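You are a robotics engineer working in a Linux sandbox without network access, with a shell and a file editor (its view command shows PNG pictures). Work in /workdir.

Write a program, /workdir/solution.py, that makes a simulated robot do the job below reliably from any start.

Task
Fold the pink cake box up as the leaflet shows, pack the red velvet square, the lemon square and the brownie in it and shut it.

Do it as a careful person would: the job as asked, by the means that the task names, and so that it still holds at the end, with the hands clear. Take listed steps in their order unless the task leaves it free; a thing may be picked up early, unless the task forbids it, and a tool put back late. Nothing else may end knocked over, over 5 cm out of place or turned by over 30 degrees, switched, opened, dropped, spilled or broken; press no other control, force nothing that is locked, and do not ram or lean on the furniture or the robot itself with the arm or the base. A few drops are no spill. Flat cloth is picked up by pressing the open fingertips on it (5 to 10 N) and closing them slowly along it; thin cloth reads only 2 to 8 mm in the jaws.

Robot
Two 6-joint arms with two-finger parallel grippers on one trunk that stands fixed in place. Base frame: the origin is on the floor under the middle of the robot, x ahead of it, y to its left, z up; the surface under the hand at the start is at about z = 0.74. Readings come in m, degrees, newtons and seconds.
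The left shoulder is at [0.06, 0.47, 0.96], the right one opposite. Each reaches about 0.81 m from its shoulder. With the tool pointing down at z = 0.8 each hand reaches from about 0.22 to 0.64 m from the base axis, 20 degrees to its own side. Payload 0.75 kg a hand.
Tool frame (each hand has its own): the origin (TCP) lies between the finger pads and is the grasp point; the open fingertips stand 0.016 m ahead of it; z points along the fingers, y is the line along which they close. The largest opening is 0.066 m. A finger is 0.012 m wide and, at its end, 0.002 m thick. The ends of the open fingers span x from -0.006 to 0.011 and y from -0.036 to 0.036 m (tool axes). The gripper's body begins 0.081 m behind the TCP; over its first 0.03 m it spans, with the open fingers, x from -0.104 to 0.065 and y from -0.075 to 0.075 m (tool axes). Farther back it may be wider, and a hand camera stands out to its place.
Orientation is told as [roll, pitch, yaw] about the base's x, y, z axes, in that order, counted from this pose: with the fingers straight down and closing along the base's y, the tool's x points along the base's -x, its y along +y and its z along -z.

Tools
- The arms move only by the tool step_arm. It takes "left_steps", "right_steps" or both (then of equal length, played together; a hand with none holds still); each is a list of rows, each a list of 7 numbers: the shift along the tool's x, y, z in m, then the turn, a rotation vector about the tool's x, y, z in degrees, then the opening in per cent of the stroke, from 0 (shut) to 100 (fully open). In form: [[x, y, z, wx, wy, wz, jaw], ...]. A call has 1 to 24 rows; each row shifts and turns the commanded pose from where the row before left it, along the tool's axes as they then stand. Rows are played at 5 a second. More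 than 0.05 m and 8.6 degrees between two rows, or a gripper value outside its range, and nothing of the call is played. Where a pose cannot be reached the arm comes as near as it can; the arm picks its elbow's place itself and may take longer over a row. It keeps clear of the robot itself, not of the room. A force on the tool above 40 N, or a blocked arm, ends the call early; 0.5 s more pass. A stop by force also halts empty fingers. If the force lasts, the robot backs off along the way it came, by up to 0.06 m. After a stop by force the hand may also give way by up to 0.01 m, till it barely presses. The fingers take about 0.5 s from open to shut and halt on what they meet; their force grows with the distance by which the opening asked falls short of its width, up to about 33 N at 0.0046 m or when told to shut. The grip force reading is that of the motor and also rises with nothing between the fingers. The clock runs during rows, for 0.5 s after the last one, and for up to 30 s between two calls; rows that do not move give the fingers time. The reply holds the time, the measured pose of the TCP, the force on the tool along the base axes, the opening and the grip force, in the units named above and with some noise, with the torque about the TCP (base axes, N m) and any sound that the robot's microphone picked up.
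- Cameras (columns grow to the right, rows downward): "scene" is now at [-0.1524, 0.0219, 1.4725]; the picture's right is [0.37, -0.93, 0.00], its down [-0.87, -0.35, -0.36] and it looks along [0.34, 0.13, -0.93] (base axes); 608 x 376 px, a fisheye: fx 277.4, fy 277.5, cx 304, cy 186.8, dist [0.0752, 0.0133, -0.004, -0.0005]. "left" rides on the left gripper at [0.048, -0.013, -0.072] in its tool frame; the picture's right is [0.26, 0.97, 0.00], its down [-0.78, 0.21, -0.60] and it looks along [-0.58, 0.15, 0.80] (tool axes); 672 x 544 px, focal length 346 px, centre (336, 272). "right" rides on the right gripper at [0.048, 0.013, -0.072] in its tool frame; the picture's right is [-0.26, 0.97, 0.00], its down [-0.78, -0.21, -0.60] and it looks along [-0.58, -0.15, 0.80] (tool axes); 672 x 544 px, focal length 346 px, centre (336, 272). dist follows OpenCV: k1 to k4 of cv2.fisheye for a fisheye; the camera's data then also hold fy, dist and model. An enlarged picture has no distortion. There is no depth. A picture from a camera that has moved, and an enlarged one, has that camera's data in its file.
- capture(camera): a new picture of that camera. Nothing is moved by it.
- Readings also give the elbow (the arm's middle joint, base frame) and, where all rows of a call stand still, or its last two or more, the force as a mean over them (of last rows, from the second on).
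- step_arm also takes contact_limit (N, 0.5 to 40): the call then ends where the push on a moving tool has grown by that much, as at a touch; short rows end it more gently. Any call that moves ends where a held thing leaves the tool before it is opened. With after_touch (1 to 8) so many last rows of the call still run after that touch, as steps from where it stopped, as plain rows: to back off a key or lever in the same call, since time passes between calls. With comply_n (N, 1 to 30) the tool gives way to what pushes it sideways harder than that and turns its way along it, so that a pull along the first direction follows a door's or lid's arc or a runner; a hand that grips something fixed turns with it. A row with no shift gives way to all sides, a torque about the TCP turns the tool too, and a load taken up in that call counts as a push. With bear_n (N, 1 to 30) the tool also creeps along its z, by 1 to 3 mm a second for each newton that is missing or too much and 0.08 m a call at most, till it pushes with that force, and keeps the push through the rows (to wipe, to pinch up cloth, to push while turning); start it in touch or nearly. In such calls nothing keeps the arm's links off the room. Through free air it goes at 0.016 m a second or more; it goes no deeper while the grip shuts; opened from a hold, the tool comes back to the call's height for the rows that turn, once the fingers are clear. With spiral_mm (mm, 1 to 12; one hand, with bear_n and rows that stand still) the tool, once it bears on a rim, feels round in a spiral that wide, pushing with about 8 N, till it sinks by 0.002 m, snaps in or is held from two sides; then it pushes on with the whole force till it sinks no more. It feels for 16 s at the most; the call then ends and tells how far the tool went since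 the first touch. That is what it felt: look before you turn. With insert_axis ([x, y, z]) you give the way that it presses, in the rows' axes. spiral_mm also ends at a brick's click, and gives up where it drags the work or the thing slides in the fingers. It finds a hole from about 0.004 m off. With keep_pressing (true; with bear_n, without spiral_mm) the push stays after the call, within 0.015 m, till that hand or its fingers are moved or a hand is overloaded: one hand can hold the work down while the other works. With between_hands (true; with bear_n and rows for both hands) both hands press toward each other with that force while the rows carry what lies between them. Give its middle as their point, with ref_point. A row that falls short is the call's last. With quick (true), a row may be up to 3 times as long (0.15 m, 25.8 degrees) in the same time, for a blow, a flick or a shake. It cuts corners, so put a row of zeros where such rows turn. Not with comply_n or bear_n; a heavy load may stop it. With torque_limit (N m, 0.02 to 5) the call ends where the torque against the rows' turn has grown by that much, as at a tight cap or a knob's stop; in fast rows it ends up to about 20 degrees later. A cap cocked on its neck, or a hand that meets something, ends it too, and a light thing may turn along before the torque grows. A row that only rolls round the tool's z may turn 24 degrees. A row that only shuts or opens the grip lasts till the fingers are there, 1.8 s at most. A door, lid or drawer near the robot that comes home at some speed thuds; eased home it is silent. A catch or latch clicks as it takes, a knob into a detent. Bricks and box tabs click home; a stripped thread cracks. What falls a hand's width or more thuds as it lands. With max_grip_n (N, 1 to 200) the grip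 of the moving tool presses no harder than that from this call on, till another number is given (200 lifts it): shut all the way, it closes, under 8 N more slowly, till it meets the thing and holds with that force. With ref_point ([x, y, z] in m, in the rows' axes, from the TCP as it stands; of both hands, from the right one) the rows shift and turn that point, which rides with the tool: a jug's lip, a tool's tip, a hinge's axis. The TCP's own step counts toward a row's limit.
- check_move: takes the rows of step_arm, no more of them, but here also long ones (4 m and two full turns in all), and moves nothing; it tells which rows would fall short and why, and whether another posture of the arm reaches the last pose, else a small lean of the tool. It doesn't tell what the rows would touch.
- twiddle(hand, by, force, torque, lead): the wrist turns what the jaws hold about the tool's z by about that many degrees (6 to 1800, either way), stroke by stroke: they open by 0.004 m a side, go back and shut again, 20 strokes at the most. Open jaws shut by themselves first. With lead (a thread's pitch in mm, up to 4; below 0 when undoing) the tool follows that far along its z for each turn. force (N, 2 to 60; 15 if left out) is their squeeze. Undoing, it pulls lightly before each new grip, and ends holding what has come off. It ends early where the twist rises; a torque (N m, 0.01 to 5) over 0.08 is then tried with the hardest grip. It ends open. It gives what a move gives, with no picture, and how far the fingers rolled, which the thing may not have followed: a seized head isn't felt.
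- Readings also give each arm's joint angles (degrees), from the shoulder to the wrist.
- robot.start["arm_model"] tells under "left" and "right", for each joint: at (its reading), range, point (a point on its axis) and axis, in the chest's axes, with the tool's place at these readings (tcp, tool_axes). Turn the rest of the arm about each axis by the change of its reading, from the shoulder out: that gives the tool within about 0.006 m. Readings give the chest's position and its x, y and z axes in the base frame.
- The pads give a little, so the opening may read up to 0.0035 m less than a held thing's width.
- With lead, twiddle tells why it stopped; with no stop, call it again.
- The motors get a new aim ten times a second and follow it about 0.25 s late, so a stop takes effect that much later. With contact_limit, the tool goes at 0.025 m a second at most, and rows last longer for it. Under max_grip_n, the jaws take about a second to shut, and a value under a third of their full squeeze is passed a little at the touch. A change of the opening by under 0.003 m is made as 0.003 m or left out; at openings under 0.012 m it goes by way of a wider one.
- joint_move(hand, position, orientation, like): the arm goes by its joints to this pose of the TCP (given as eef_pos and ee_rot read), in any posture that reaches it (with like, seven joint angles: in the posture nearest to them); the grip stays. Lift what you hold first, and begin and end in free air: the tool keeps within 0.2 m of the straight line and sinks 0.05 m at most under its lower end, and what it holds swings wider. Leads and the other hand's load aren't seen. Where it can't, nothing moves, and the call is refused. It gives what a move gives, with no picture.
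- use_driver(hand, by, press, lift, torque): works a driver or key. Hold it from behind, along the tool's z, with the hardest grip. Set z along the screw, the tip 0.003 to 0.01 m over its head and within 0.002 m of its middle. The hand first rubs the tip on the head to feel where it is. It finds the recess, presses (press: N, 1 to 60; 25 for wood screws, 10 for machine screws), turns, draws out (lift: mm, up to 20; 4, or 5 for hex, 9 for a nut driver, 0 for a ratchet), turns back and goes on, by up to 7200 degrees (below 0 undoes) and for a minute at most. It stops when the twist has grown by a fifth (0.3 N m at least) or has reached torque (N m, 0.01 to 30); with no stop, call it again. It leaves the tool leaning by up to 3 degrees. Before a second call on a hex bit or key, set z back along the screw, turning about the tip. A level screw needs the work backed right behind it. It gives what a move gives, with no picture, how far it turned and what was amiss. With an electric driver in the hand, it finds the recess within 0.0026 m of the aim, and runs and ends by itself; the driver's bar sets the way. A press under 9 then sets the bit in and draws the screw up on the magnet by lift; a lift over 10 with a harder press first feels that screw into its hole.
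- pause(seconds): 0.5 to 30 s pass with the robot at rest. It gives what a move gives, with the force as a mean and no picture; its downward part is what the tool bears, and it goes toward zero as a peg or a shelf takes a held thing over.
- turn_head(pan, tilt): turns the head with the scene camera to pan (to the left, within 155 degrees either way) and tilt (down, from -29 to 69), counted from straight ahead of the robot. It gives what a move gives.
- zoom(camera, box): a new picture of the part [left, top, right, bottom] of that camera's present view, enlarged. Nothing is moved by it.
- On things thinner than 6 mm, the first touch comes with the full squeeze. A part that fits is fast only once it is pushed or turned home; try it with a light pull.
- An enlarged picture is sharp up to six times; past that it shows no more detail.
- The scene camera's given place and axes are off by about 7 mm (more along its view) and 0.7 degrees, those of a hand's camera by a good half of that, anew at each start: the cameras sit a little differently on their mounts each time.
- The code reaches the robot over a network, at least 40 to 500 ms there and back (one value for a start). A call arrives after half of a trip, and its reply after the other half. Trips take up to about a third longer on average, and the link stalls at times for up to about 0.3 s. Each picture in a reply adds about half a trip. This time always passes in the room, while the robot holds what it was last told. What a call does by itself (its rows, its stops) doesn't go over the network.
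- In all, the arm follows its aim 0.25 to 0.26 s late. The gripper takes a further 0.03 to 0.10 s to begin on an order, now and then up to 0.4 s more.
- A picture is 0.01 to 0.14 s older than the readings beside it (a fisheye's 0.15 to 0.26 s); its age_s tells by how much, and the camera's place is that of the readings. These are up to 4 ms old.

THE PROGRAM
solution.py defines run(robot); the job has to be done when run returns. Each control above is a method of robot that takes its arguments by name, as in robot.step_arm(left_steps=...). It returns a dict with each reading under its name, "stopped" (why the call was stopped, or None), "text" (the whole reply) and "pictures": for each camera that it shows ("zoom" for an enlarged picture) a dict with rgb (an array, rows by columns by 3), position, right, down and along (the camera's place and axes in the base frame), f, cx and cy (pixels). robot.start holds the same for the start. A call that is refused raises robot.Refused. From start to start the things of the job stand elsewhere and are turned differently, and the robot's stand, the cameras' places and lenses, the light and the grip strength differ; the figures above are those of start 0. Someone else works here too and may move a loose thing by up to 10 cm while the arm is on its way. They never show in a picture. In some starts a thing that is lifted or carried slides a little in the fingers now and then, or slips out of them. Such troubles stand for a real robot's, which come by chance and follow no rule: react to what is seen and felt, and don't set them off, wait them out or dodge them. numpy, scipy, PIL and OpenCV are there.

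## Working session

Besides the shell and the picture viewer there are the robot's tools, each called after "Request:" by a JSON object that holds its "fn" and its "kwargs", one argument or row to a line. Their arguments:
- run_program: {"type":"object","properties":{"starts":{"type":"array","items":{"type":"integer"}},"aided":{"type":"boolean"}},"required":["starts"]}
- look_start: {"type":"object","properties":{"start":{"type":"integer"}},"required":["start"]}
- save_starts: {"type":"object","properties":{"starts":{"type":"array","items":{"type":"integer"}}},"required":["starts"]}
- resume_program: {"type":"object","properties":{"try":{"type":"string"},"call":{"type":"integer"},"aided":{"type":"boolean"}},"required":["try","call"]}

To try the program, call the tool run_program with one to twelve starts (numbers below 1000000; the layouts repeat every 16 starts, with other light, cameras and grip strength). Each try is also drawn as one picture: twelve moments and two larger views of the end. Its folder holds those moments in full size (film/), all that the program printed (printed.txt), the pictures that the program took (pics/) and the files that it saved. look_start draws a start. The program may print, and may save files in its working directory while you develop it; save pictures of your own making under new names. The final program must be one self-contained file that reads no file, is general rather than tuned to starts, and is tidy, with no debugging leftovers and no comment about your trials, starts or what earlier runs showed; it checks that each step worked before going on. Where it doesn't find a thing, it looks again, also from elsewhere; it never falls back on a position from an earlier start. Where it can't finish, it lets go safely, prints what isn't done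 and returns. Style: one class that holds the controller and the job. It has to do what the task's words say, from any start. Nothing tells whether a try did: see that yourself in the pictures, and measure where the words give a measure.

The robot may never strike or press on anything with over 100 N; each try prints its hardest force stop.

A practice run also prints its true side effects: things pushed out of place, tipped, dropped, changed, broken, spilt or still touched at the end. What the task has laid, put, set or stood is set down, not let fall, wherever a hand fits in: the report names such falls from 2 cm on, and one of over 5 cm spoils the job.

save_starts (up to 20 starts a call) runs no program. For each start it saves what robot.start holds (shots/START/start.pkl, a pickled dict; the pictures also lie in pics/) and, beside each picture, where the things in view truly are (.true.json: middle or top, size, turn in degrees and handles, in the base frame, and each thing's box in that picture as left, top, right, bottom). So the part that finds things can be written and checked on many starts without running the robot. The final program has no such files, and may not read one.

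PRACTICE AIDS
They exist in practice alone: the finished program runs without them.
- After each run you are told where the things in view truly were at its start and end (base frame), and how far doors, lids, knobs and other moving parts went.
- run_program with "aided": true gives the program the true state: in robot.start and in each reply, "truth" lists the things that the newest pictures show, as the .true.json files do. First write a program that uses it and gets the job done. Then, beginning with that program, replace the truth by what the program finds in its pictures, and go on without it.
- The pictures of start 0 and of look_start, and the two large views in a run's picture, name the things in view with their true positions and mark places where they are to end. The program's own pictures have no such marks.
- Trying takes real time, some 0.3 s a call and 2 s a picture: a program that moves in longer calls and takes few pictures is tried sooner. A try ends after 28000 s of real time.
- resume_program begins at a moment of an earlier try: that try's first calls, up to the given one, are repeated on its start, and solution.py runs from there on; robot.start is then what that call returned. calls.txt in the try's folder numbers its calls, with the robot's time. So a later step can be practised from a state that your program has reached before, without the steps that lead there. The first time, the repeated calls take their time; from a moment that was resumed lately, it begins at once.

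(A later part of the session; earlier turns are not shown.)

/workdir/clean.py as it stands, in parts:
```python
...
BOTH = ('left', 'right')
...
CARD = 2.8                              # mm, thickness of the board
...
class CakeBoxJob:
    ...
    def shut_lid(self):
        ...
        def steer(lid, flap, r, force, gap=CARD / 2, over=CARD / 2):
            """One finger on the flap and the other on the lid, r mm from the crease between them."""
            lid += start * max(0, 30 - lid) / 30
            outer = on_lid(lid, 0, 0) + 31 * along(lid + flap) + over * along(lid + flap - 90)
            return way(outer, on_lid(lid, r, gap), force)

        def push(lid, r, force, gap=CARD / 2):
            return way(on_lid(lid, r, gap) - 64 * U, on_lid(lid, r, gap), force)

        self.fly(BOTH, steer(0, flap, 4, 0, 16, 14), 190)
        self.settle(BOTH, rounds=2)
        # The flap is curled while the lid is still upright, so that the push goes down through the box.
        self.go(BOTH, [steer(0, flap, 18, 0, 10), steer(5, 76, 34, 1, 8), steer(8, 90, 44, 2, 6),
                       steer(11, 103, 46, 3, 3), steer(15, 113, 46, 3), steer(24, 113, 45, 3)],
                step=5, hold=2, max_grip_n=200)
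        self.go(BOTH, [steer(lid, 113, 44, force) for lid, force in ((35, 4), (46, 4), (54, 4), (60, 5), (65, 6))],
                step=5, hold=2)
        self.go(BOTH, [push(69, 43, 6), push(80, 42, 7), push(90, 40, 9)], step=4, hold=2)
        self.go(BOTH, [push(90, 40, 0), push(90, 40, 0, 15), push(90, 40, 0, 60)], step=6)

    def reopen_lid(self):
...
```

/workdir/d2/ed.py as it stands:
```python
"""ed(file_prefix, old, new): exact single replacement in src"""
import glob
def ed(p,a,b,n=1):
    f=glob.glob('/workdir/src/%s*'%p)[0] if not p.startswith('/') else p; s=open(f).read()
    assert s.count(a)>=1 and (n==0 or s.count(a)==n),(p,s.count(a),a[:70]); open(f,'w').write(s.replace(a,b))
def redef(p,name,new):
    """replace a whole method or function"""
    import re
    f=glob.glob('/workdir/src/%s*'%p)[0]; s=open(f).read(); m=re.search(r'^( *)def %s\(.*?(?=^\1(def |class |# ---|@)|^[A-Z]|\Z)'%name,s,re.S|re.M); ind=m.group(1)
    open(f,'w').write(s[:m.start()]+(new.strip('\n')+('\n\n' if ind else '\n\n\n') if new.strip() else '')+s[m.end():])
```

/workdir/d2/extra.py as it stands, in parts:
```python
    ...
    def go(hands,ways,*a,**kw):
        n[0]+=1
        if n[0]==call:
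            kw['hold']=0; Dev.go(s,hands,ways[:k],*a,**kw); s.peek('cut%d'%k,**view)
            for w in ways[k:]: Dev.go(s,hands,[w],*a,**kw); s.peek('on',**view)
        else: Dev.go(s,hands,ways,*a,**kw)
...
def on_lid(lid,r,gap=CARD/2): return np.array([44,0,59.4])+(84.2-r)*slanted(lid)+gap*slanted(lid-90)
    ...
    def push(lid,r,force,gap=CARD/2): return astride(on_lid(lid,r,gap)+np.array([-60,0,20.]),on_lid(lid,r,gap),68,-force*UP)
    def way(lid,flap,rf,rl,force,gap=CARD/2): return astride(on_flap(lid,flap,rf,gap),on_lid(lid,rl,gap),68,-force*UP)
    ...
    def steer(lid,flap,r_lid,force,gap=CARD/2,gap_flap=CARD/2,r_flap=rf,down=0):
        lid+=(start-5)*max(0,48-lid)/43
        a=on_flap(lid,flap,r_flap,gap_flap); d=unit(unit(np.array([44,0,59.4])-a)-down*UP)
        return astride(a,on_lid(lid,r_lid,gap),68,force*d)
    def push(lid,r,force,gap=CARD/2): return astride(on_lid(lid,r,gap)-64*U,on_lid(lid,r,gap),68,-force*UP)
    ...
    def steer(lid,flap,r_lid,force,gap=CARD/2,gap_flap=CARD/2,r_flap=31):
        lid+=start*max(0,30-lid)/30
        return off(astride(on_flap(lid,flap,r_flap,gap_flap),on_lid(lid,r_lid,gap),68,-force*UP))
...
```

```bash
cd /workdir && cat src/p2_arm.py src/p6_job.py
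```

```text
def touching(p, R, toward, jaw=0., force=ZERO):
    """The waypoint that puts at p that corner of the fingertips which is foremost along `toward`."""
    corner = np.clip(8 * R.T @ unit(toward), -1, 1) * [4.9, 2.2 + jaw / 2, 0]
    return Way(np.asarray(p, float) - R @ corner, R, jaw, np.asarray(force, float))


def drawn_back(way, distance):
    """The same waypoint, unloaded and that far back along the fingers."""
    return Way(way.p - way.R[:, 2] * distance, way.R, way.jaw)


class CakeBoxJob:
    """The controller of both arms, their eyes and the job itself."""

    def __init__(self, robot):
        self.robot = robot
        self.reply = robot.start
        self.clicked = dict.fromkeys(BOTH, False)
        self.pressed = dict.fromkeys(BOTH, 0)
        self.box = WORK_PLACE.copy()
        self.angle = dict.fromkeys(HINGES, 0.)
        self.expected = {}
        self.locked = set()
        self.settled = {'lid'}
        self.parked = set()
        self.cakes = {}
        self.carrying = False
        self.head = SimpleNamespace(fisheye=None, error=np.zeros(6), backdrop=None)
        self.arm = {}
        chest = np.array(robot.start['chest position'])
        for hand in BOTH:
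            model = robot.start['arm_model'][hand]
            arm = self.arm[hand] = SimpleNamespace(
                q0=np.radians(model['at'])[JOINTS], limits=np.radians(model['range'])[JOINTS],
                points=np.array(model['point'])[JOINTS] + chest,
                axes=np.array([unit(model['axis'][i]) for i in JOINTS]),
                tcp=np.array(model['tcp']) + chest, tool=nearest_rotation(np.array(model['tool_axes']).T),
                errors=np.zeros(len(ARM_SPREAD)), lead={1: FRICTION, -1: -FRICTION}, camera=None, jaw=STROKE)
            arm.limits[4, 0] = 0        # the wrist never flips over
            self.take_over(hand)

    # ------------------------------------------------------------------ kinematics

    def nominal(self, hand, q):
        """The TCP, the tool axes and the joints' points and axes as the robot itself reckons them."""
        arm = self.arm[hand]
        R, t = np.eye(3), ZERO
        points, axes = np.empty((2, 6, 3))
        for i in range(6):
            points[i], axes[i] = R @ arm.points[i] + t, R @ arm.axes[i]
            R = R @ expm(arm.axes[i] * (q[i] - arm.q0[i]))
            t = points[i] - R @ arm.points[i]
        return R @ arm.tcp + t, R @ arm.tool, points, axes

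    def levers(self, hand, q):
        """The lever that the arm's weight has about each joint."""
        p, R, points, axes = self.nominal(hand, q)
        reach = np.array([points[4]] * 3 + [p - .09 * R[:, 2]] * 3) - points
        return axes[:, 0] * reach[:, 1] - axes[:, 1] * reach[:, 0]

    def actual(self, hand, q, errors=None):
        """Like nominal, but for the fingertips and with the arm's measured errors."""
        e = self.arm[hand].errors if errors is None else errors
        p, R, points, axes = self.nominal(hand, q + e[:6] + np.r_[0, e[12:16], 0] * self.levers(hand, q))
        return p + R @ (e[6:9] + TIP) + e[9:12], R, points, axes

    def sag(self, hand, q):
        """How far each joint hangs off its command."""
        return -SAG * self.levers(hand, q)

    def inverse(self, hand, p, R, q):
        """The joints near q that put the fingertips at p, R, and the miss, in which a degree is half a mm."""
        low, high = self.arm[hand].limits.T
        for _ in range(40):
            t, Q, points, axes = self.actual(hand, q)
            miss = np.r_[p - t, .2 * logm(R @ Q.T)]
            if np.linalg.norm(miss) < 3e-5:
                break
            J = np.vstack([np.cross(axes, t - points).T, .2 * axes.T])
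            dq = np.linalg.solve(J.T @ J + 2e-5 * np.eye(6), J.T @ miss)
            q = np.clip(q + dq * min(1, .3 / np.abs(dq).max()), low + .04, high - .04)
        return q, np.linalg.norm(np.r_[miss[:3], miss[3:] / 7])

    def posture(self, hand, p, R):
        """The joints for a pose, with the forearm twisted least."""
        found = [self.inverse(hand, p, R, np.r_[np.radians([45, 10, 85, 0, 60]), roll]) for roll in (-2, 0, 2)]
        q, miss = min(found, key=lambda f: f[1] + 1e-4 * abs(f[0][3]))
        if miss > .003:
            raise Trouble('a pose is out of reach')
        return q

    def joints(self, hand):
        """The joint readings, sharpened by the finer reading of the tool's pose."""
        q = np.radians(self.reply[hand + '_joint angles'])[JOINTS]
        p, R, points, axes = self.nominal(hand, q)
        J = np.vstack([5 * np.cross(axes, p - points).T, axes.T])
        miss = np.r_[5 * (self.reply[hand + '_eef_pos'] - p), logm(from_rpy(self.reply[hand + '_ee_rot']) @ R.T)]
        return q + np.linalg.solve(J.T @ J + np.eye(6), J.T @ miss)

    def box_frame(self, box=None):
        x, y, heading = self.box if box is None else box
        return np.array([x, y, TABLE]), expm(UP * heading)

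    def to_base(self, hand, way, box=None):
        origin, axes = self.box_frame(box)
        mirror = np.diag([1., SIDE[hand], 1.])
        axes = axes @ mirror
        return Way(origin + axes @ way.p / 1000, axes @ way.R @ mirror, way.jaw,
                   axes @ way.force, axes @ way.moment * SIDE[hand])

    def to_box(self, hand, q):
        origin, axes = self.box_frame()
        mirror = np.diag([1., SIDE[hand], 1.])
        p, R = self.actual(hand, q)[:2]
        return Way(mirror @ axes.T @ (p - origin) * 1000, mirror @ axes.T @ R @ mirror, self.arm[hand].jaw)

    def aim(self, hand):
        """The waypoint at which the hand was last told to be, without its load."""
        return self.to_box(hand, self.arm[hand].q)

    def reached(self, hand):
        """The waypoint at which the hand really is."""
        return self.to_box(hand, self.joints(hand))

    def miss(self, hand):
        return np.linalg.norm(self.reached(hand).p - self.aim(hand).p)

    def opening(self, hand):
        return self.reply[hand + '_opening'] * 1000

    # ------------------------------------------------------------------ motion

    def take_over(self, hand):
        """Start afresh from where the arm stands."""
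        arm = self.arm[hand]
        arm.q = self.joints(hand)
        arm.command = self.nominal(hand, arm.q + (arm.lead[1] + arm.lead[-1]) / 2 - self.sag(hand, arm.q))[:2]
        arm.load, arm.sense = np.zeros((2, 6))

    def anchor(self, hand):
        """Make the robot's commanded pose the very one on record here."""
        arm = self.arm[hand]
        p, R = arm.command
        self.reply = self.robot.joint_move(hand=hand, position=p.tolist(), orientation=to_rpy(R).tolist(),
                                           like=np.degrees(np.insert(arm.q, 2, 0)).tolist())

    def start_afresh(self):
        for hand in BOTH:
            self.take_over(hand)
        for hand in BOTH:
            self.anchor(hand)

    def rows(self, hand, path):
        """Rows for step_arm that lead by the joints' sag, their friction and the wanted load."""
        arm = self.arm[hand]
        rows = []
        for q, jaw, load in path:
            arm.sense = np.where(np.abs(q - arm.q) > np.radians(.03), np.sign(q - arm.q), arm.sense)
            arm.q, arm.jaw, arm.load = q, jaw, load
            tip, _, points, axes = self.actual(hand, q)
            push = (np.cross(axes, tip - points) @ load[:3] + axes @ load[3:]) / STIFFNESS
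            lead = (arm.lead[1] * (1 + arm.sense) + arm.lead[-1] * (1 - arm.sense)) / 2
            p, R = self.nominal(hand, q + push + lead - self.sag(hand, q))[:2]
            at, C = arm.command
            shift, spin = C.T @ (p - at), logm(C.T @ R)
            share = 1 / max(1, np.linalg.norm(shift) / .0495, np.linalg.norm(spin) / .149)
            row = np.round(np.r_[shift * share, np.degrees(spin * share), np.clip(jaw / STROKE, 0, 1) * 100], 5)
            arm.command = (at + C @ row[:3], C @ expm(np.radians(row[3:6])))
            rows.append(row.tolist())
        return rows

    def play(self, paths, hold=0, **options):
        """Play joint paths together. A stop is Trouble, but after a lost grip on the card the paths go on."""
        count = max(map(len, paths.values())) + hold
        paths = {hand: path + path[-1:] * (count - len(path)) for hand, path in paths.items()}
        done = 0
        while done < count:
            rows = {hand + '_steps': self.rows(hand, path[done:done + 24]) for hand, path in paths.items()}
            self.reply = self.robot.step_arm(**rows, **options)
            if 'click' in (self.reply.get('heard') or ''):
                self.clicked.update(dict.fromkeys(paths, True))
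            why = self.reply['stopped']
            row = re.search(r'row (\d+)', why or '')
            done = min(done + (max(int(row[1]), 1) if row else 24), count)
            if why:
                for hand, path in paths.items():
                    self.arm[hand].jaw = path[done - 1][1]
                self.start_afresh()
                if self.carrying or 'left the tool' not in why:
                    raise Trouble('the arm was stopped: ' + why)

    def line(self, hand, goals, step, ang, start=None):
        """A joint path along straight lines through waypoints in the base frame."""
        arm = self.arm[hand]
        q, jaw, load = start or (arm.q, arm.jaw, arm.load)
        p, R = self.actual(hand, q)[:2]
        path = []
        for goal in goals:
            spin, end = logm(R.T @ goal.R), np.r_[goal.force, goal.moment]
            count = int(max(np.linalg.norm(goal.p - p) * 1000 / step, np.degrees(np.linalg.norm(spin)) / ang,
                            np.linalg.norm(goal.force - load[:3]) / 4) - .01) + 1
            for k in np.arange(1, count + 1) / count:
                q, miss = self.inverse(hand, p + (goal.p - p) * k, R @ expm(spin * k), q)
                if miss > .003:
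                    raise Trouble('a path is out of reach')
                path.append((q, jaw + (goal.jaw - jaw) * k, load + (end - load) * k))
            p, R, jaw, load = goal.p, goal.R, goal.jaw, end
        return path

    @staticmethod
    def each(hands, plan):
        """Pairs of a hand and its plan; the plan is the same for all, or a function of the hand."""
        return [(hand, plan(hand) if callable(plan) else plan) for hand in BOTH if hand in hands]

    def go(self, hands, ways, step=25, ang=5, hold=0, **options):
        """Move along straight lines, by at most step mm and ang degrees a row, then hold for some rows."""
        self.play({hand: self.line(hand, [self.to_base(hand, way) for way in plan], step, ang)
                   for hand, plan in self.each(hands, ways)}, hold, **options)

    def fly(self, hands, way, height, box=None):
        """Rise to that height, cross over while the hand turns by its joints, and come down on the waypoint."""
        paths = {}
        for hand, plan in self.each(hands, way):
            arm = self.arm[hand]
            arm.lead = {1: FRICTION, -1: -FRICTION}
            goal = self.to_base(hand, plan, box)
            here, R = self.actual(hand, arm.q)[:2]
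            start, end = (np.r_[p[:2], max(p[2], TABLE + height / 1000)] for p in (here, goal.p))
            path = self.line(hand, [Way(start, R, arm.jaw)], 40, 8)
            q0, q1 = path[-1][0], self.posture(hand, end, goal.R)
            turns = np.abs(q1 - q0)
            count = int(max(turns.max() / .11, turns[3:].sum() / .16, np.linalg.norm(end - start) / .035, 2)) + 1
            for k in np.arange(1, count + 1) / count:
                q = q0 + (q1 - q0) * k
                q = self.inverse(hand, start + (end - start) * k, self.actual(hand, q)[1], q)[0]
                path.append((q, goal.jaw, np.zeros(6)))
            paths[hand] = path + self.line(hand, [goal], 30, 8, path[-1])
        self.play(paths, 1)
        if max(map(self.miss, paths)) > 25:
            self.start_afresh()
            raise Trouble('a hand did not get to its place')

    def settle(self, hands, within=1.2, rounds=4):
        """In free air, correct each joint's lead until the fingertips stand within so many mm of their aim."""
        for _ in range(rounds):
            paths = {}
            for hand, arm in self.each(hands, self.arm.get):
                if self.miss(hand) < within:
                    continue
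                lag = arm.q - self.joints(hand)
                off = np.abs(lag) > np.radians([.04, .04, .06, .12, .12, .3])
                for sense in (1, -1):
                    arm.lead[sense] = arm.lead[sense] + .8 * np.clip(lag, -.01, .01) * (arm.sense == sense) * off
                arm.sense = np.where(off, np.sign(lag), arm.sense)
                paths[hand] = [(arm.q, arm.jaw, arm.load)]
            if not paths:
                return
            self.play(paths, 1)

    def set_jaws(self, hands, jaw, hold, **options):
        """Take the load off where the hands stand, and open or shut them."""
        self.go(hands, lambda hand: [self.aim(hand)._replace(jaw=jaw)], hold=hold, **options)

    def let_go(self, hands, jaw, distance):
        self.set_jaws(hands, jaw, 2)
        self.go(hands, lambda hand: [drawn_back(self.aim(hand), distance)])

    def rise(self, hands, height):
        self.go(hands, lambda hand: [self.aim(hand)._replace(p=self.aim(hand).p + UP * height)], step=10)

    def rest(self, hands=BOTH):
        """Take the hands to the sides, out of the head camera's way."""
        self.fly(hands, lambda hand: Way(np.array([-40., 370, 160]), leaning(0, 5, x=-U), self.arm[hand].jaw),
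                 100, WORK_PLACE)

    def get_clear(self):
        """Free the hands that are at work from whatever they hold or touch, and take them to rest."""
        for _ in range(4):
            hands = [hand for hand in BOTH if abs(self.aim(hand).p[1]) < 330 or self.aim(hand).p[2] < 100]
            try:
                if hands:
                    self.go(hands, lambda hand: [self.aim(hand)._replace(jaw=min(self.opening(hand) + 22, STROKE))],
                            hold=4)
                    self.go(hands, lambda hand: [drawn_back(self.aim(hand), 50)], step=10)
                return self.rest()
            except (Trouble, self.robot.Refused) as trouble:
                print('On the way out:', trouble)
        raise Trouble('the hands are not free')

    # ------------------------------------------------------------------ the job

    def attempt(self, action, *arguments):
        """Do one action, get free if it goes wrong, and look at the result."""
        try:
            action(*arguments)
            self.rest()
        except (Trouble, self.robot.Refused) as trouble:
            print(f'{action.__name__}: {trouble}')
            self.get_clear()
        self.look()

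    def make_room(self):
        """Set aside the cakes that lie where the walls are to be folded."""
        for _ in range(8):
            self.find_cakes()
            name = self.cake_in_the_way()
            if not name:
                return
            self.attempt(self.park_cake, name)
        raise Trouble('the cakes are in the way of the folding')

    def ensure(self, goal, next_action, tries):
        """Do what next_action() names, until it names nothing more."""
        for _ in range(tries):
            if len(self.locked) < 2:
                self.make_room()
            action = next_action()
            if not action:
                return
            self.attempt(*action)
        if next_action():
            raise Trouble(goal)

    def strayed(self, distance, degrees):
        gap = self.box - WORK_PLACE
        return np.hypot(*gap[:2]) * 1000 > distance or abs(np.degrees(gap[2])) > degrees

    def get_bearings(self):
        for hand in BOTH:
            self.anchor(hand)
        self.rest()
        self.reply = self.robot.turn_head(pan=0, tilt=50)
        self.head.fisheye = self.robot.capture(camera='scene')['pictures']['scene']
        for _ in range(3):
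            if not self.find_blank():
                continue
            surveyed = self.survey()
            self.rest()
            if surveyed:
                view = self.box_view()
                self.align_head_camera(view)
                if self.track(view)[1] < .02:
                    return
            self.head.error, self.head.backdrop = np.zeros(6), None
        raise Trouble('the flat box was not found')

    def next_for_front(self):
        if self.angle['front'] < 55:
            if self.strayed(15, 5):
                return self.slide_blank,
            return (self.prise_front,) if self.angle['front'] < 15 else (self.squeeze_front,)

    def next_for_back(self):
        if self.angle['back'] < 60:
            if self.angle['back'] < 20 and self.strayed(13, 4):
                return self.slide_blank,
            return (self.prise_wing,) if self.angle['right wing'] < 11 else (self.roll_back,)

    def next_for_ears(self):
        for hand in BOTH:
            if min(self.angle[hand + ' front ear'], self.angle[hand + ' back ear']) < EAR_IN:
                return (self.slide_blank,) if self.strayed(20, 6) else (self.fold_ears, hand)

    def next_for_sides(self):
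        for hand in ('right', 'left'):
            if self.angle[hand + ' outer'] > 80 and (self.clicked[hand] or self.pressed[hand] > 1):
                self.locked.add(hand)
            else:
                self.locked.discard(hand)
                if self.angle[hand + ' outer'] > 80:
                    return self.seat_tab, hand
                if not self.locked and self.strayed(20, 6):
                    return self.slide_blank,
                if self.angle[hand + ' outer'] > 18:
                    return self.roll_side, hand
                return (self.prise_side, hand) if self.side_edge(hand)[2] < 6 else (self.lift_side, hand)

    def next_for_lid_parts(self):
        if self.strayed(12, 4):
            return self.shift_box,
        if self.angle['front'] < 85:
            return self.stand_front,
        if self.angle['flap'] < 45:
            return self.fold_flap,
        if min(self.angle['left wing'], self.angle['right wing']) < 40:
            return self.fold_wings,

    def next_for_packing(self):
        self.find_cakes()
        places = {name: self.in_box(self.cakes[name]) for name in CAKES}
        astray = [name for name, (u, v, twist) in places.items()
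                  if abs(u - 4) > 12 or abs(v - 60 * CAKES[name].slot) > 22 or abs(twist) > 25]
        for name in astray[:1] or CAKES:
            u, v, _ = np.abs(places[name])
            if u < 44 and 54 < v < 100:
                if v > 68:
                    raise Trouble(f'the {name} lies against a side wall')
                return self.gather_cake, name
        if astray:
            if not CAKES[astray[0]].slot and np.ptp(self.outer_cakes()) < 104:
                return self.spread_cakes,
            return self.pack_cake, astray[0]

    def next_for_shutting(self):
        if self.angle['lid'] > 15:
            tucked_in = self.angle['lid'] > 70 or self.angle['lid'] + self.angle['flap'] > 150
            return None if tucked_in else (self.reopen_lid,)
        if self.strayed(16, 5):
            return (self.shift_box,) if self.angle['back'] < 80 else (self.stand_back,)
        for hand in BOTH:
            if self.angle[hand + ' wing'] < 92:
                return self.square_wing, hand
        return (self.stand_back,) if self.angle['back'] < 80 else (self.shut_lid,)

    def raise_front(self):
        self.ensure('the front wall is not up', self.next_for_front, 12)

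    def raise_back(self):
        self.ensure('the back wall is not up', self.next_for_back, 12)

    def turn_ears_in(self):
        self.ensure('the ears are not folded in', self.next_for_ears, 7)

    def lock_sides(self):
        self.ensure('the side walls are not locked', self.next_for_sides, 18)
        for hand in BOTH:
            for part, angle in LOCKED_SIDE.items():
                self.angle[f'{hand} {part}'] = angle
                self.settled.add(f'{hand} {part}')

    def fold_lid_parts(self):
        self.ensure('the tuck flap and the wings are not folded', self.next_for_lid_parts, 10)

    def pack_cakes(self):
        self.ensure('the cakes are not packed', self.next_for_packing, 16)

    def shut(self):
        for _ in range(3):
            self.ensure('the lid is not shut', self.next_for_shutting, 12)
            self.attempt(self.press_lid)
            if self.angle['lid'] > 82:
                return
        raise Trouble('the lid does not stay shut')

    def steps(self):
        return [self.get_bearings, self.raise_front, self.raise_back, self.turn_ears_in, self.lock_sides,
                self.fold_lid_parts, self.pack_cakes, self.shut]

    def run(self):
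        try:
            for step in self.steps():
                step()
        except (Trouble, self.robot.Refused) as trouble:
            print('Not done:', trouble)


def run(robot):
    CakeBoxJob(robot).run()
```

```bash
cd /workdir && cat src/p5_cakes.py; grep -n "def shut4" -A45 d2/extra.py; cat d2/mock.py
```

```text
    # ------------------------------------------------------------------ seeing the cakes

    def box_place(self, u, v):
        """The pose of something that stands square in the box."""
        origin, axes = self.box_frame()
        return np.r_[(origin + axes @ [u, v, 0] / 1000)[:2], self.box[2]]

    def in_box(self, pose):
        """Where a square stands in the box frame, and by how many degrees it is turned from square."""
        origin, axes = self.box_frame()
        u, v = (pose - origin)[:2] @ axes[:2, :2] * 1000
        return u, v, (np.degrees(pose[2] - self.box[2]) + 45) % 90 - 45

    def floor_under(self, pose):
        """The height of what a cake stands on: the card or the table."""
        panel = panel_at(np.array(self.in_box(pose)))
        return CARD * (panel == 0 or panel > 0 and not self.locked)

    def spot_cakes(self, cam, rgb):
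        """Note the poses of those cakes that a picture shows."""
        rgb = blur(rgb, 1)
        radius = np.hypot(*np.mgrid[-56:57:4, -56:57:4])
        core, ring = radius < 20, (radius > 42) & (radius < 55)
        for name, cake in CAKES.items():
            cells = table_grid(4, cake.height)
            alike = likeness(sample(rgb, project(cam, cells)), table_colour(cam, rgb) * cake.colour, cake.spread)
            _, score, _, (col, row) = cv2.minMaxLoc(cv2.filter2D(alike, -1, core / core.sum() - 2 * ring / ring.sum()))
            guess = cells[row, col] * [1, 1, 0]
            if score > .36 and np.linalg.norm((self.cakes.get(name, guess) - guess)[:2]) < .13:
                pose = fit_cake(cake, cam, rgb, guess, self.floor_under(guess))
                if pose is not None:
                    self.cakes[name] = pose

    def find_cakes(self):
        """Look for the cakes whose place isn't known: with the head, then from above each side of the table."""
        if len(self.cakes) < len(CAKES):
            self.spot_cakes(*self.table_view())
        for hand in BOTH:
            for u in (-20, 130):
                if len(self.cakes) < len(CAKES):
                    self.fly(hand, Way(np.array([u, 300., 170]), leaning(-10, 0, x=-U), STROKE), 170, WORK_PLACE)
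                    view = self.hand_view(hand)
                    self.spot_cakes(self.hand_camera(view), view.rgb)
                    self.spot_cakes(*self.table_view())
                    self.rest(hand)
        for name in CAKES:
            if name not in self.cakes:
                raise Trouble(f'the {name} was not found')

    def leeway(self, cells):
        """For cells 4 mm apart: the distance (mm) from where the card or a hand comes low during the folding."""
        u, v = np.moveaxis((cells - WORK_PLACE)[..., :2] * 1000, -1, 0)
        swept = (np.abs(u - 20) < 110) & (np.abs(v) < 290) | (np.abs(u - 140) < 35) & (v < 0) & (v > -262)
        for share in np.linspace(0, 1, 5):
            origin, axes = self.box_frame(self.box + share * (WORK_PLACE - self.box))
            swept |= panel_at((cells - origin) @ axes * 1000) >= 0
        return 4 * cv2.distanceTransform(np.uint8(~swept), cv2.DIST_L2, 5)

    def cake_in_the_way(self):
        cells = table_grid(4)
        leeway = self.leeway(cells)
        for name, pose in self.cakes.items():
            nearest = np.linalg.norm((cells - pose)[..., :2], axis=-1).argmin()
            if leeway.flat[nearest] < (28 if name in self.parked else 40):
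                return name

    def free_spot(self, hand, name):
        """The nearest place on the bare table where a cake is out of the way and can be taken again."""
        cam, rgb = self.table_view()
        rgb, cells = blur(rgb, 1), table_grid(4)
        bare = likeness(sample(rgb, project(cam, cells)), table_colour(cam, rgb), (.3, .08, .07)) > .12
        for other, pose in self.cakes.items():
            for z in (0, CAKES[other].height):
                at_z = cells + (cam.p - cells) * z / 1000 / (cam.p[2] - TABLE)
                bare |= np.linalg.norm((at_z - pose)[..., :2], axis=-1) < .038
        allowed = (4 * cv2.distanceTransform(np.uint8(bare), cv2.DIST_L2, 5) > 34) & (self.leeway(cells) > 45)
        allowed &= (np.abs(SIDE[hand] * cells[..., 1] - .29) < .09) & (np.abs(cells[..., 0] - .48) < .15)
        for other, pose in self.cakes.items():
            allowed &= (np.abs(cells - pose)[..., :2] > (.062, .084)).any(-1) | (other == name)
        if not allowed.any():
            raise Trouble(f'there is no free place for the {name}')
        spots = cells[allowed][:, :2]
        return np.r_[spots[np.linalg.norm(spots - self.cakes[name][:2], axis=1).argmin()], SIDE[hand] * .1]

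    # ------------------------------------------------------------------ handling the cakes

    @staticmethod
    def cake_way(name, z, jaw):
        """The waypoint, in a cake's own frame, that holds it z mm above the table."""
        return Way(UP * (CAKES[name].height - 14 + z), leaning(-12, 0, x=U), jaw)

    def go_over(self, hand, name, stops, jaw=0., step=12, hold=1):
        """Take the hand through stops, each of them a pose of the cake and its height above the table."""
        ways = [self.to_base(hand, self.cake_way(name, z, jaw), pose) for pose, z in stops]
        self.play({hand: self.line(hand, ways, step, 5)}, hold)

    def best_grip(self, hand, name, pose):
        """The cake's pose, turned by so many quarters that the gripper has room and the wrist turns little."""
        origin, axes = self.box_frame()
        R, t = map(np.array, zip(*panel_poses(self.angle).values()))
        card = np.einsum('nij,nj->ni', R[CUTS.panel], CUTS.p) + t[CUTS.panel]
        things = np.vstack([PLATFORM_EDGE, origin + card[card[:, 2] > 8] @ axes.T / 1000] + [
            cake_outline(place, CAKES[other].height) for other, place in self.cakes.items()])
        x, y, yaw = pose
        grips = []
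        for twist in SIDE[hand] * yaw % (np.pi / 2) + np.pi / 2 * np.arange(-1, 3):
            pose = np.array([x, y, SIDE[hand] * twist])
            low, high = (self.to_base(hand, self.cake_way(name, z, 0), pose) for z in (0, 85))
            try:
                roll = self.posture(hand, high.p, high.R)[5]
            except Trouble:
                continue
            if abs(roll - twist + 2.5) < 1:
                points = ((things - low.p) @ low.R * 1000)[:, None]
                room = np.linalg.norm(points - np.clip(points, GRIPPER[:, 0], GRIPPER[:, 1]), axis=-1).min()
                grips.append((min(room, 20) - 3 * abs(twist), *pose))
        if not grips:
            raise Trouble(f'the {name} is out of reach')
        return np.array(max(grips)[1:])

    def pick_cake(self, hand, name):
        """Hover over a cake until the hand's camera shows it between the fingers, and grip it lightly."""
        pose, jaw = self.best_grip(hand, name, self.cakes.pop(name)), 60
        floor = self.floor_under(pose)
        self.fly(hand, self.cake_way(name, floor + 28, jaw), 110, pose)
        for _ in range(4):
            self.settle(hand)
            view = self.hand_view(hand)
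            before, pose = pose, fit_cake(CAKES[name], self.hand_camera(view), blur(view.rgb, 1), pose, floor)
            if pose is None:
                break
            self.go_over(hand, name, [(pose, floor + 28), (pose, floor + 20)], jaw)
            if (np.abs(pose - before) < (.006, .006, .1)).all():
                self.settle(hand)
                self.go_over(hand, name, [(pose, floor)], jaw, 5)
                self.settle(hand, rounds=2)
                self.set_jaws(hand, 0, 9, max_grip_n=3.5)
                if abs(self.opening(hand) - 44) < 6:
                    return pose
                break
        raise Trouble(f'the {name} was not between the fingers')

    def carry_cake(self, hand, name, legs, floor):
        """Carry the held cake along the legs, checking that it is still there, and set it down at their end."""
        pose = legs[-1][-1][0]
        self.carrying = True
        try:
            for stops in legs:
                self.go_over(hand, name, stops)
                self.settle(hand, rounds=2)
                if self.opening(hand) < 38:
                    raise Trouble(f'the {name} slipped out')
            self.go_over(hand, name, [(pose, floor)], step=3, hold=2)
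        finally:
            self.carrying = False
        self.set_jaws(hand, 52, 4)
        self.cakes[name] = pose

    def hand_for(self, name):
        return 'left' if self.in_box(self.cakes[name])[1] + 54 * CAKES[name].slot > 0 else 'right'

    def park_cake(self, name):
        """Set a cake aside."""
        hand = self.hand_for(name)
        spot = self.free_spot(hand, name)
        pose = self.pick_cake(hand, name)
        self.carry_cake(hand, name, [[(pose, 38), ((pose + spot) / 2, 38), (spot, 38)], [(spot, 8)]], 0)
        self.parked.add(name)
        self.go_over(hand, name, [(spot, 30)], 52, 6)

    def way_in(self, v, u=4):
        """Stops that lead down into the box in front of the overhanging flap."""
        return [(self.box_place(u, v), z) for u, z in ((-10, 85), (-9, 45), (u, 10))]

    def outer_cakes(self):
        """How far to the left the left and the right cake stand in the box."""
        return [self.in_box(self.cakes[name])[1] for name, cake in CAKES.items() if cake.slot]

    def pack_cake(self, name):
        """Put a cake in its slot; the outer slots are as far out as the fingers have room."""
        hand = self.hand_for(name)
        slot = CAKES[name].slot
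        stops = self.way_in(47 * slot if slot else np.mean(self.outer_cakes()))
        pose = self.pick_cake(hand, name)
        beside = self.box_place(-10, self.in_box(pose)[1])
        self.carry_cake(hand, name, [[(pose, 85), ((pose + beside) / 2, 85), (beside, 85), stops[0]], stops[1:]], CARD)
        self.go_over(hand, name, [(stops[2][0], 22)] + stops[1::-1], 52, 6)

    def spread_cakes(self):
        """Open the jaws between the outer cakes, to make room for the middle one."""
        stops, name = self.way_in(2, 8), 'lemon square'
        self.fly('right', self.cake_way(name, 85, 0), 100, stops[0][0])
        self.settle('right')
        self.go_over('right', name, stops[1:] + [(stops[2][0], CARD)], step=8)
        self.settle('right')
        here = self.aim('right')
        self.go('right', [here._replace(jaw=jaw) for jaw in (20, *range(30, 56, 5), 55, 55, 55, 43, 30)],
                hold=1, max_grip_n=200)
        self.go_over('right', name, stops[1::-1], 30)

    def gather_cake(self, name):
        """Nudge a cake away from the side wall, so that the lid's wing can't land on it."""
        u, v, _ = self.in_box(self.cakes[name])
        hand, low = 'left' if v > 0 else 'right', CARD + CAKES[name].height - 8

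        def way(v, z):
            return Way(np.array([u + 1 - max(0, z - 40) / 3, v, z]), leaning(-15, -8, x=V))

        self.fly(hand, way(78, 75), 110)
        self.settle(hand, 2)
        self.go(hand, [way(80, 45), way(91, 41)], step=8, hold=1)
        self.settle(hand, rounds=2)
        self.go(hand, [way(92, low), way(81, low)], step=3, hold=3)
        self.go(hand, [way(86, low), way(86, 40), way(78, 75)], step=8)

76:def shut4(s,S,du=0,dz=0,stop=False,pk=True):
77-    flap,start=s.angle['flap'],s.angle['back']+s.angle['lid']-90
78-    s.expect({'lid':85,'flap':95}); see=lambda t:pk and s.peek(t,at=(0,0,80),half=56)
79-    def off(w): return w._replace(p=w.p+[du,0,dz])
80-    def steer(lid,fl,r_lid,force,gap=CARD/2,gap_flap=CARD/2):
81-        lid+=start*max(0,30-lid)/30
82-        return off(astride(on_flap(lid,fl or flap,S['rf'],gap_flap),on_lid(lid,r_lid,gap),68,-force*UP))
83-    def push(lid,r,force,gap=CARD/2): return off(astride(on_lid(lid,r,gap)-64*U,on_lid(lid,r,gap),68,-force*UP))
84-    s.fly(BOTH,steer(0,flap,4,0,16,14),190); s.settle(BOTH,rounds=2)
85-    s.go(BOTH,[steer(*x) for x in S['P1']],step=5,hold=2,max_grip_n=200); see('%d,%d curled'%(du,dz))
86-    if stop:
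87-        s.go(BOTH,[steer(*x) for x in S['P2'][:3]],step=5,hold=2); see('low')
88-        s.go(BOTH,[steer(40,105,35,2),steer(30,85,30,0,6,4),steer(25,60,10,0,20,25)],step=6); s.expect({'lid':30,'flap':62}); return
89-    s.go(BOTH,[steer(*x) for x in S['P2']],step=5,hold=2); see('low')
90-    r=S['P2'][-1][2]; s.go(BOTH,[push(69,r,6),push(80,r,7),push(90,r,9)],step=4,hold=2); see('down')
91-    s.go(BOTH,[push(90,r,0),push(90,r,0,15),push(90,r,0,60)],step=6)
92-def named(f,n): f.__name__=n; return f
93-def trials4(s,S,offs):
94-    for k,(du,dz) in enumerate(offs):
95-        if k: s.attempt(s.reopen_lid)
96-        s.attempt(named(lambda:shut4(s,S,du,dz,k<len(offs)-1),'shut4'))
"""dry run of the fold primitives with perfect tracking: python3 d2/mock.py [dx dy dheading] [names]"""
import cv2,sys,os,pickle,numpy as np,itertools,traceback
from scipy.spatial import cKDTree
os.chdir('/tmp'); exec(compile(''.join(open('/workdir/src/'+f).read() for f in sorted(os.listdir('/workdir/src')) if f.startswith('p')),'/workdir/clean.py','exec'))
def boxpts(x,y,z,d=10):
    A=[np.linspace(a,b,int((b-a)/d)+2) for a,b in(x,y,z)]; P=np.array(list(itertools.product(*A))); return P[((P==P.min(0))|(P==P.max(0))).any(1)]
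BODY=np.vstack([boxpts((-38,22),(-75,75),(-123,-97)),boxpts((22,66),(-24,24),(-115,-92)),boxpts((-122,-70),(-22,22),(-162,-113)),boxpts((-70,20),(-25,25),(-162,-123)),boxpts((-32,32),(-32,32),(-250,-162),15)])
def cloud(s,h,q,jaw):
    F=[(x,g*(jaw/2+y),-d) for d in range(0,97,8) for g in(1,-1) for x in(-4.9-.35*min(d,70),0,4.9+.25*min(d,70)) for y in(.09*min(d,60),2.2+.42*min(d,55))]
    p,R,P,A=s.actual(h,q); return p+np.vstack([BODY,F])@R.T/1000
class Mock:
    class Refused(Exception): pass
    def __init__(m): m.start=pickle.load(open('/workdir/shots/7/start.pkl','rb')); m.n=0; m.rows=0
    def reply(m,**kw):
        m.n+=1; m.rows+=len(kw.get('left_steps',kw.get('right_steps',[]))); r=dict(m.start); r['stopped']=None
        for h in BOTH:
            q=m.s.arm[h].q; p,R=m.s.nominal(h,q)[:2]; r[h+'_eef_pos']=p; r[h+'_ee_rot']=to_rpy(R); r[h+'_joint angles']=np.degrees(np.insert(q,2,0)); r[h+'_opening']=(m.s.arm[h].jaw or getattr(m,'held',0))/1000
        return r
    def __getattr__(m,k): return m.reply
seen={}; LOW=[]
class M(CakeBoxJob):
    def play(s,paths,hold=0,**kw):
        fr=[f for f in traceback.extract_stack() if f.filename.endswith('clean.py')]; where=fr[0].name+':%d'%fr[0].lineno+(' '+fr[-1].name if fr[-1].name!='go' else ''); o,Rb=s.box_frame(); last={h:s.arm[h].q for h in BOTH}
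        for k in range(max(map(len,paths.values()))):
            st={h:paths[h][min(k,len(paths[h])-1)][:2] if h in paths else (s.arm[h].q,s.arm[h].jaw) for h in BOTH}; C={h:cloud(s,h,*st[h]) for h in BOTH}; n=len(BODY)
            D={'hands':(cKDTree(C['left']).query(C['right'],distance_upper_bound=.03)[0].min(),.015)}
            for h in paths:
                X=C[h]; q=st[h][0]; D['table']=min(D.get('table',(1,)),(X[:n,2].min()-.74,.012)); D[h+' platform']=(np.maximum(X[:,0]-.185,X[:,2]-.843).min(),.006)
                D[h+' j4']=(abs(np.degrees(q[4]))/1e3,.012); L=s.arm[h].limits; g=np.degrees(np.minimum(q-L[:,0],L[:,1]-q)); D[h+' limit%d'%g.argmin()]=(g.min()/1e3,.006)
                D[h+' jump']=(-np.degrees(np.abs(q-last[h]).max())/1e3,-.02); last[h]=q; LOW.append(X[X[:,2]<.785])
                for nm,(Q,t) in panel_poses(s.angle).items():
                    if Q[2,2]<.97:
                        Y=((X[:None if 'fly' in where else n]-o)@Rb*1000-t)@Q; near=Y[(np.abs(Y[:,2]-1.4)<6)&(panel_at(Y)==list(PANELS).index(nm))]
                        if len(near): D[h+' '+nm]=(np.abs(near[:,2]-1.4).min()/1e3,.006)
            for k2,(d,lim) in D.items():
                if d<lim: seen[where,k2]=min(seen.get((where,k2),1),d)
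        super().play(paths,hold,**kw)
def S(**k): return {(g+' ' if n not in('front','back','lid','flap') else '')+n.replace('_',' '):v for n,v in k.items() for g in BOTH}
def side(h,**k): return {h+' '+n.replace('_',' '):v for n,v in k.items()}
W=S(front=66,back=76); E=dict(W,**S(front_ear=75,back_ear=50)); UPS=dict(outer=90,top=88,inner=92,front_ear=90,back_ear=90); RL=dict(E,**side('right',**UPS)); BX=dict(S(front=65,back=70,**UPS)); BF=dict(BX,front=90,flap=61,**S(wing=54))
CASES=[('slide_blank',(),{}),('prise_front',(),{}),('prise_front',(),S(front=18)),('prise_front',(),S(front=40)),('prise_wing',(),S(front=75)),('roll_back',(),S(front=75,wing=14)),('slide_blank',(),W),('fold_ears',('left',),W),('fold_ears',('right',),W),
 ('prise_side',('right',),E),('lift_side',('right',),E),('roll_side',('right',),dict(E,**side('right',outer=31,inner=12))),('seat_tab',('right',),RL),('lift_side',('left',),RL),('roll_side',('left',),dict(RL,**side('left',outer=31,inner=12))),
 ('shift_box',(),BX),('stand_front',(),BX),('fold_flap',(),dict(BX,front=90)),('fold_wings',(),dict(BX,front=90,flap=61)),('shift_box',(),BF),('square_wing',('left',),BF),('square_wing',('right',),dict(BF,**side('left',wing=94))),('square_wing',('right',),dict(BF,back=89,**S(wing=84))),('stand_back',(),dict(BF,back=65,**S(wing=94))),('reopen_lid',(),dict(BF,back=90,lid=52,flap=46,**S(wing=94))),('reopen_lid',(),dict(BF,back=90,lid=30,flap=60,**S(wing=94))),('shut_lid',(),dict(BF,back=89,lid=6,**S(wing=100))),('press_lid',(),dict(BF,back=90,lid=85,flap=90,**S(wing=95)))]
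CK={'lemon square':np.array([.55,.235,.3]),'red velvet square':np.array([.615,.24,.1]),'brownie':np.array([.44,-.34,-.1])}
CASES+=[('pack_cake',(n,),BF) for n in CK]+[('gather_cake',('brownie',),BF),('gather_cake',('lemon square',),BF),('spread_cakes',(),BF),('park_cake',('brownie',),{})]
M.hand_view=lambda s,h:SimpleNamespace(rgb=np.zeros((9,9,3))); M.hand_camera=lambda s,v:None; M.free_spot=lambda s,h,n:np.array([.55,SIDE[h]*.3,SIDE[h]*.1]); fit_cake=lambda c,cam,rgb,pose,floor:pose
def fresh():
    m=Mock(); s=m.s=M(m); s.reply=m.reply(); s.rest(); seen.clear(); return s
def report(name):
    out={}
    for (w,k),d in seen.items(): out.setdefault(w,[]).append('%s %.0f'%(k.replace('left','L').replace('right','R'),d*1e3))
    for w,v in out.items(): print('  ',w,', '.join(v))
    seen.clear()
if __name__=='__main__':
    nums=[float(a) for a in sys.argv[1:] if not a[0].isalpha()] or [0,0,0]; names=[a for a in sys.argv[1:] if a[0].isalpha()]; tot=0
    for name,args,ang in CASES:
        if names and name not in names: continue
        s=fresh(); s.box=WORK_PLACE+np.array(nums)*[.001,.001,np.pi/180]; s.robot.held=46*(name in('prise_wing','prise_side','pack_cake','park_cake')); s.cakes=dict(CK) if 'gather' not in name else {n:s.box_place(5,58*c.slot) for n,c in CAKES.items()}; s.angle.update(ang); s.locked={h for h in BOTH if s.angle[h+' outer']>80}
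        try: getattr(s,name)(*args); s.angle.update(s.expected); s.rest()
        except Trouble as e: print('TROUBLE',name,e,[f.lineno for f in traceback.extract_tb(e.__traceback__)][1:3])
        report(name); tot+=s.robot.rows
    print('rows',tot); pickle.dump(np.vstack(LOW),open('/tmp/low.pk','wb'))
```

```bash
cd /workdir && grep -n "SA=" -A3 d2/extra.py; cp -r src src_133 && python3 - <<'E'
exec(open('d2/ed.py').read())
ed('p4',"on_lid(lid, 0, 0) + 31 * along","on_lid(lid, 0, 0) + 26 * along")
ed('p4',"""        self.go(BOTH, [steer(0, flap, 18, 0, 10), steer(5, 76, 34, 1, 8), steer(8, 90, 44, 2, 6),
                       steer(11, 103, 46, 3, 3), steer(15, 113, 46, 3), steer(24, 113, 45, 3)],
                step=5, hold=2, max_grip_n=200)
        self.go(BOTH, [steer(lid, 113, 44, force) for lid, force in ((35, 4), (46, 4), (54, 4), (60, 5), (65, 6))],
                step=5, hold=2)
        self.go(BOTH, [push(69, 43, 6), push(80, 42, 7), push(90, 40, 9)], step=4, hold=2)
        self.go(BOTH, [push(90, 40, 0), push(90, 40, 0, 15), push(90, 40, 0, 60)], step=6)
""","""        self.go(BOTH, [steer(0, flap, 16, 0, 10), steer(6, 76, 30, 1, 7), steer(11, 90, 38, 2, 5),
                       steer(16, 103, 38, 3, 3), steer(22, 112, 36, 4), steer(28, 112, 35, 5)],
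                step=5, hold=2, max_grip_n=200)
        self.go(BOTH, [steer(lid, 112, 35, 6) for lid in (36, 46, 54, 60, 65)], step=5, hold=2)
        self.go(BOTH, [push(69, 6), push(80, 7), push(90, 9)], step=4, hold=2)
        self.go(BOTH, [push(90, 0, gap) for gap in (CARD / 2, 15, 60)], step=6)
""")
ed('p4',"""        def push(lid, r, force, gap=CARD / 2):
            return way(on_lid(lid, r, gap) - 64 * U, on_lid(lid, r, gap), force)
""","""        def push(lid, force, gap=CARD / 2):
            return way(on_lid(lid, 35, gap) - 64 * U, on_lid(lid, 35, gap), force)
""")
E
for o in "0 0 0" "16 0 0" "-16 0 0" "0 16 0" "0 -16 0" "11 11 5" "11 11 -5" "11 -11 5" "11 -11 -5" "16 0 5" "-11 11 5" "-11 11 -5"; do echo "== $o"; python3 d2/mock.py $o 2>&1 | grep -i "trouble"; done
```

```text
75:SA=dict(rf=26,P1=[(0,None,16,0,10),(6,76,30,1,7),(11,90,38,2,5),(16,103,38,3,3),(22,112,36,4,1.4),(28,112,35,5,1.4)],P2=[(36,112,35,6),(46,112,35,6),(54,112,35,6),(60,112,35,6),(65,112,35,6)])
76-def shut4(s,S,du=0,dz=0,stop=False,pk=True):
77-    flap,start=s.angle['flap'],s.angle['back']+s.angle['lid']-90
78-    s.expect({'lid':85,'flap':95}); see=lambda t:pk and s.peek(t,at=(0,0,80),half=56)
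== 0 0 0
== 16 0 0
== -16 0 0
== 0 16 0
== 0 -16 0
== 11 11 5
TROUBLE pack_cake a path is out of reach [1584, 1547]
== 11 11 -5
== 11 -11 5
TROUBLE pack_cake a path is out of reach [1584, 1547]
== 11 -11 -5
== 16 0 5
TROUBLE pack_cake a path is out of reach [1584, 1547]
== -11 11 5
TROUBLE pack_cake a path is out of reach [1584, 1547]
== -11 11 -5
```

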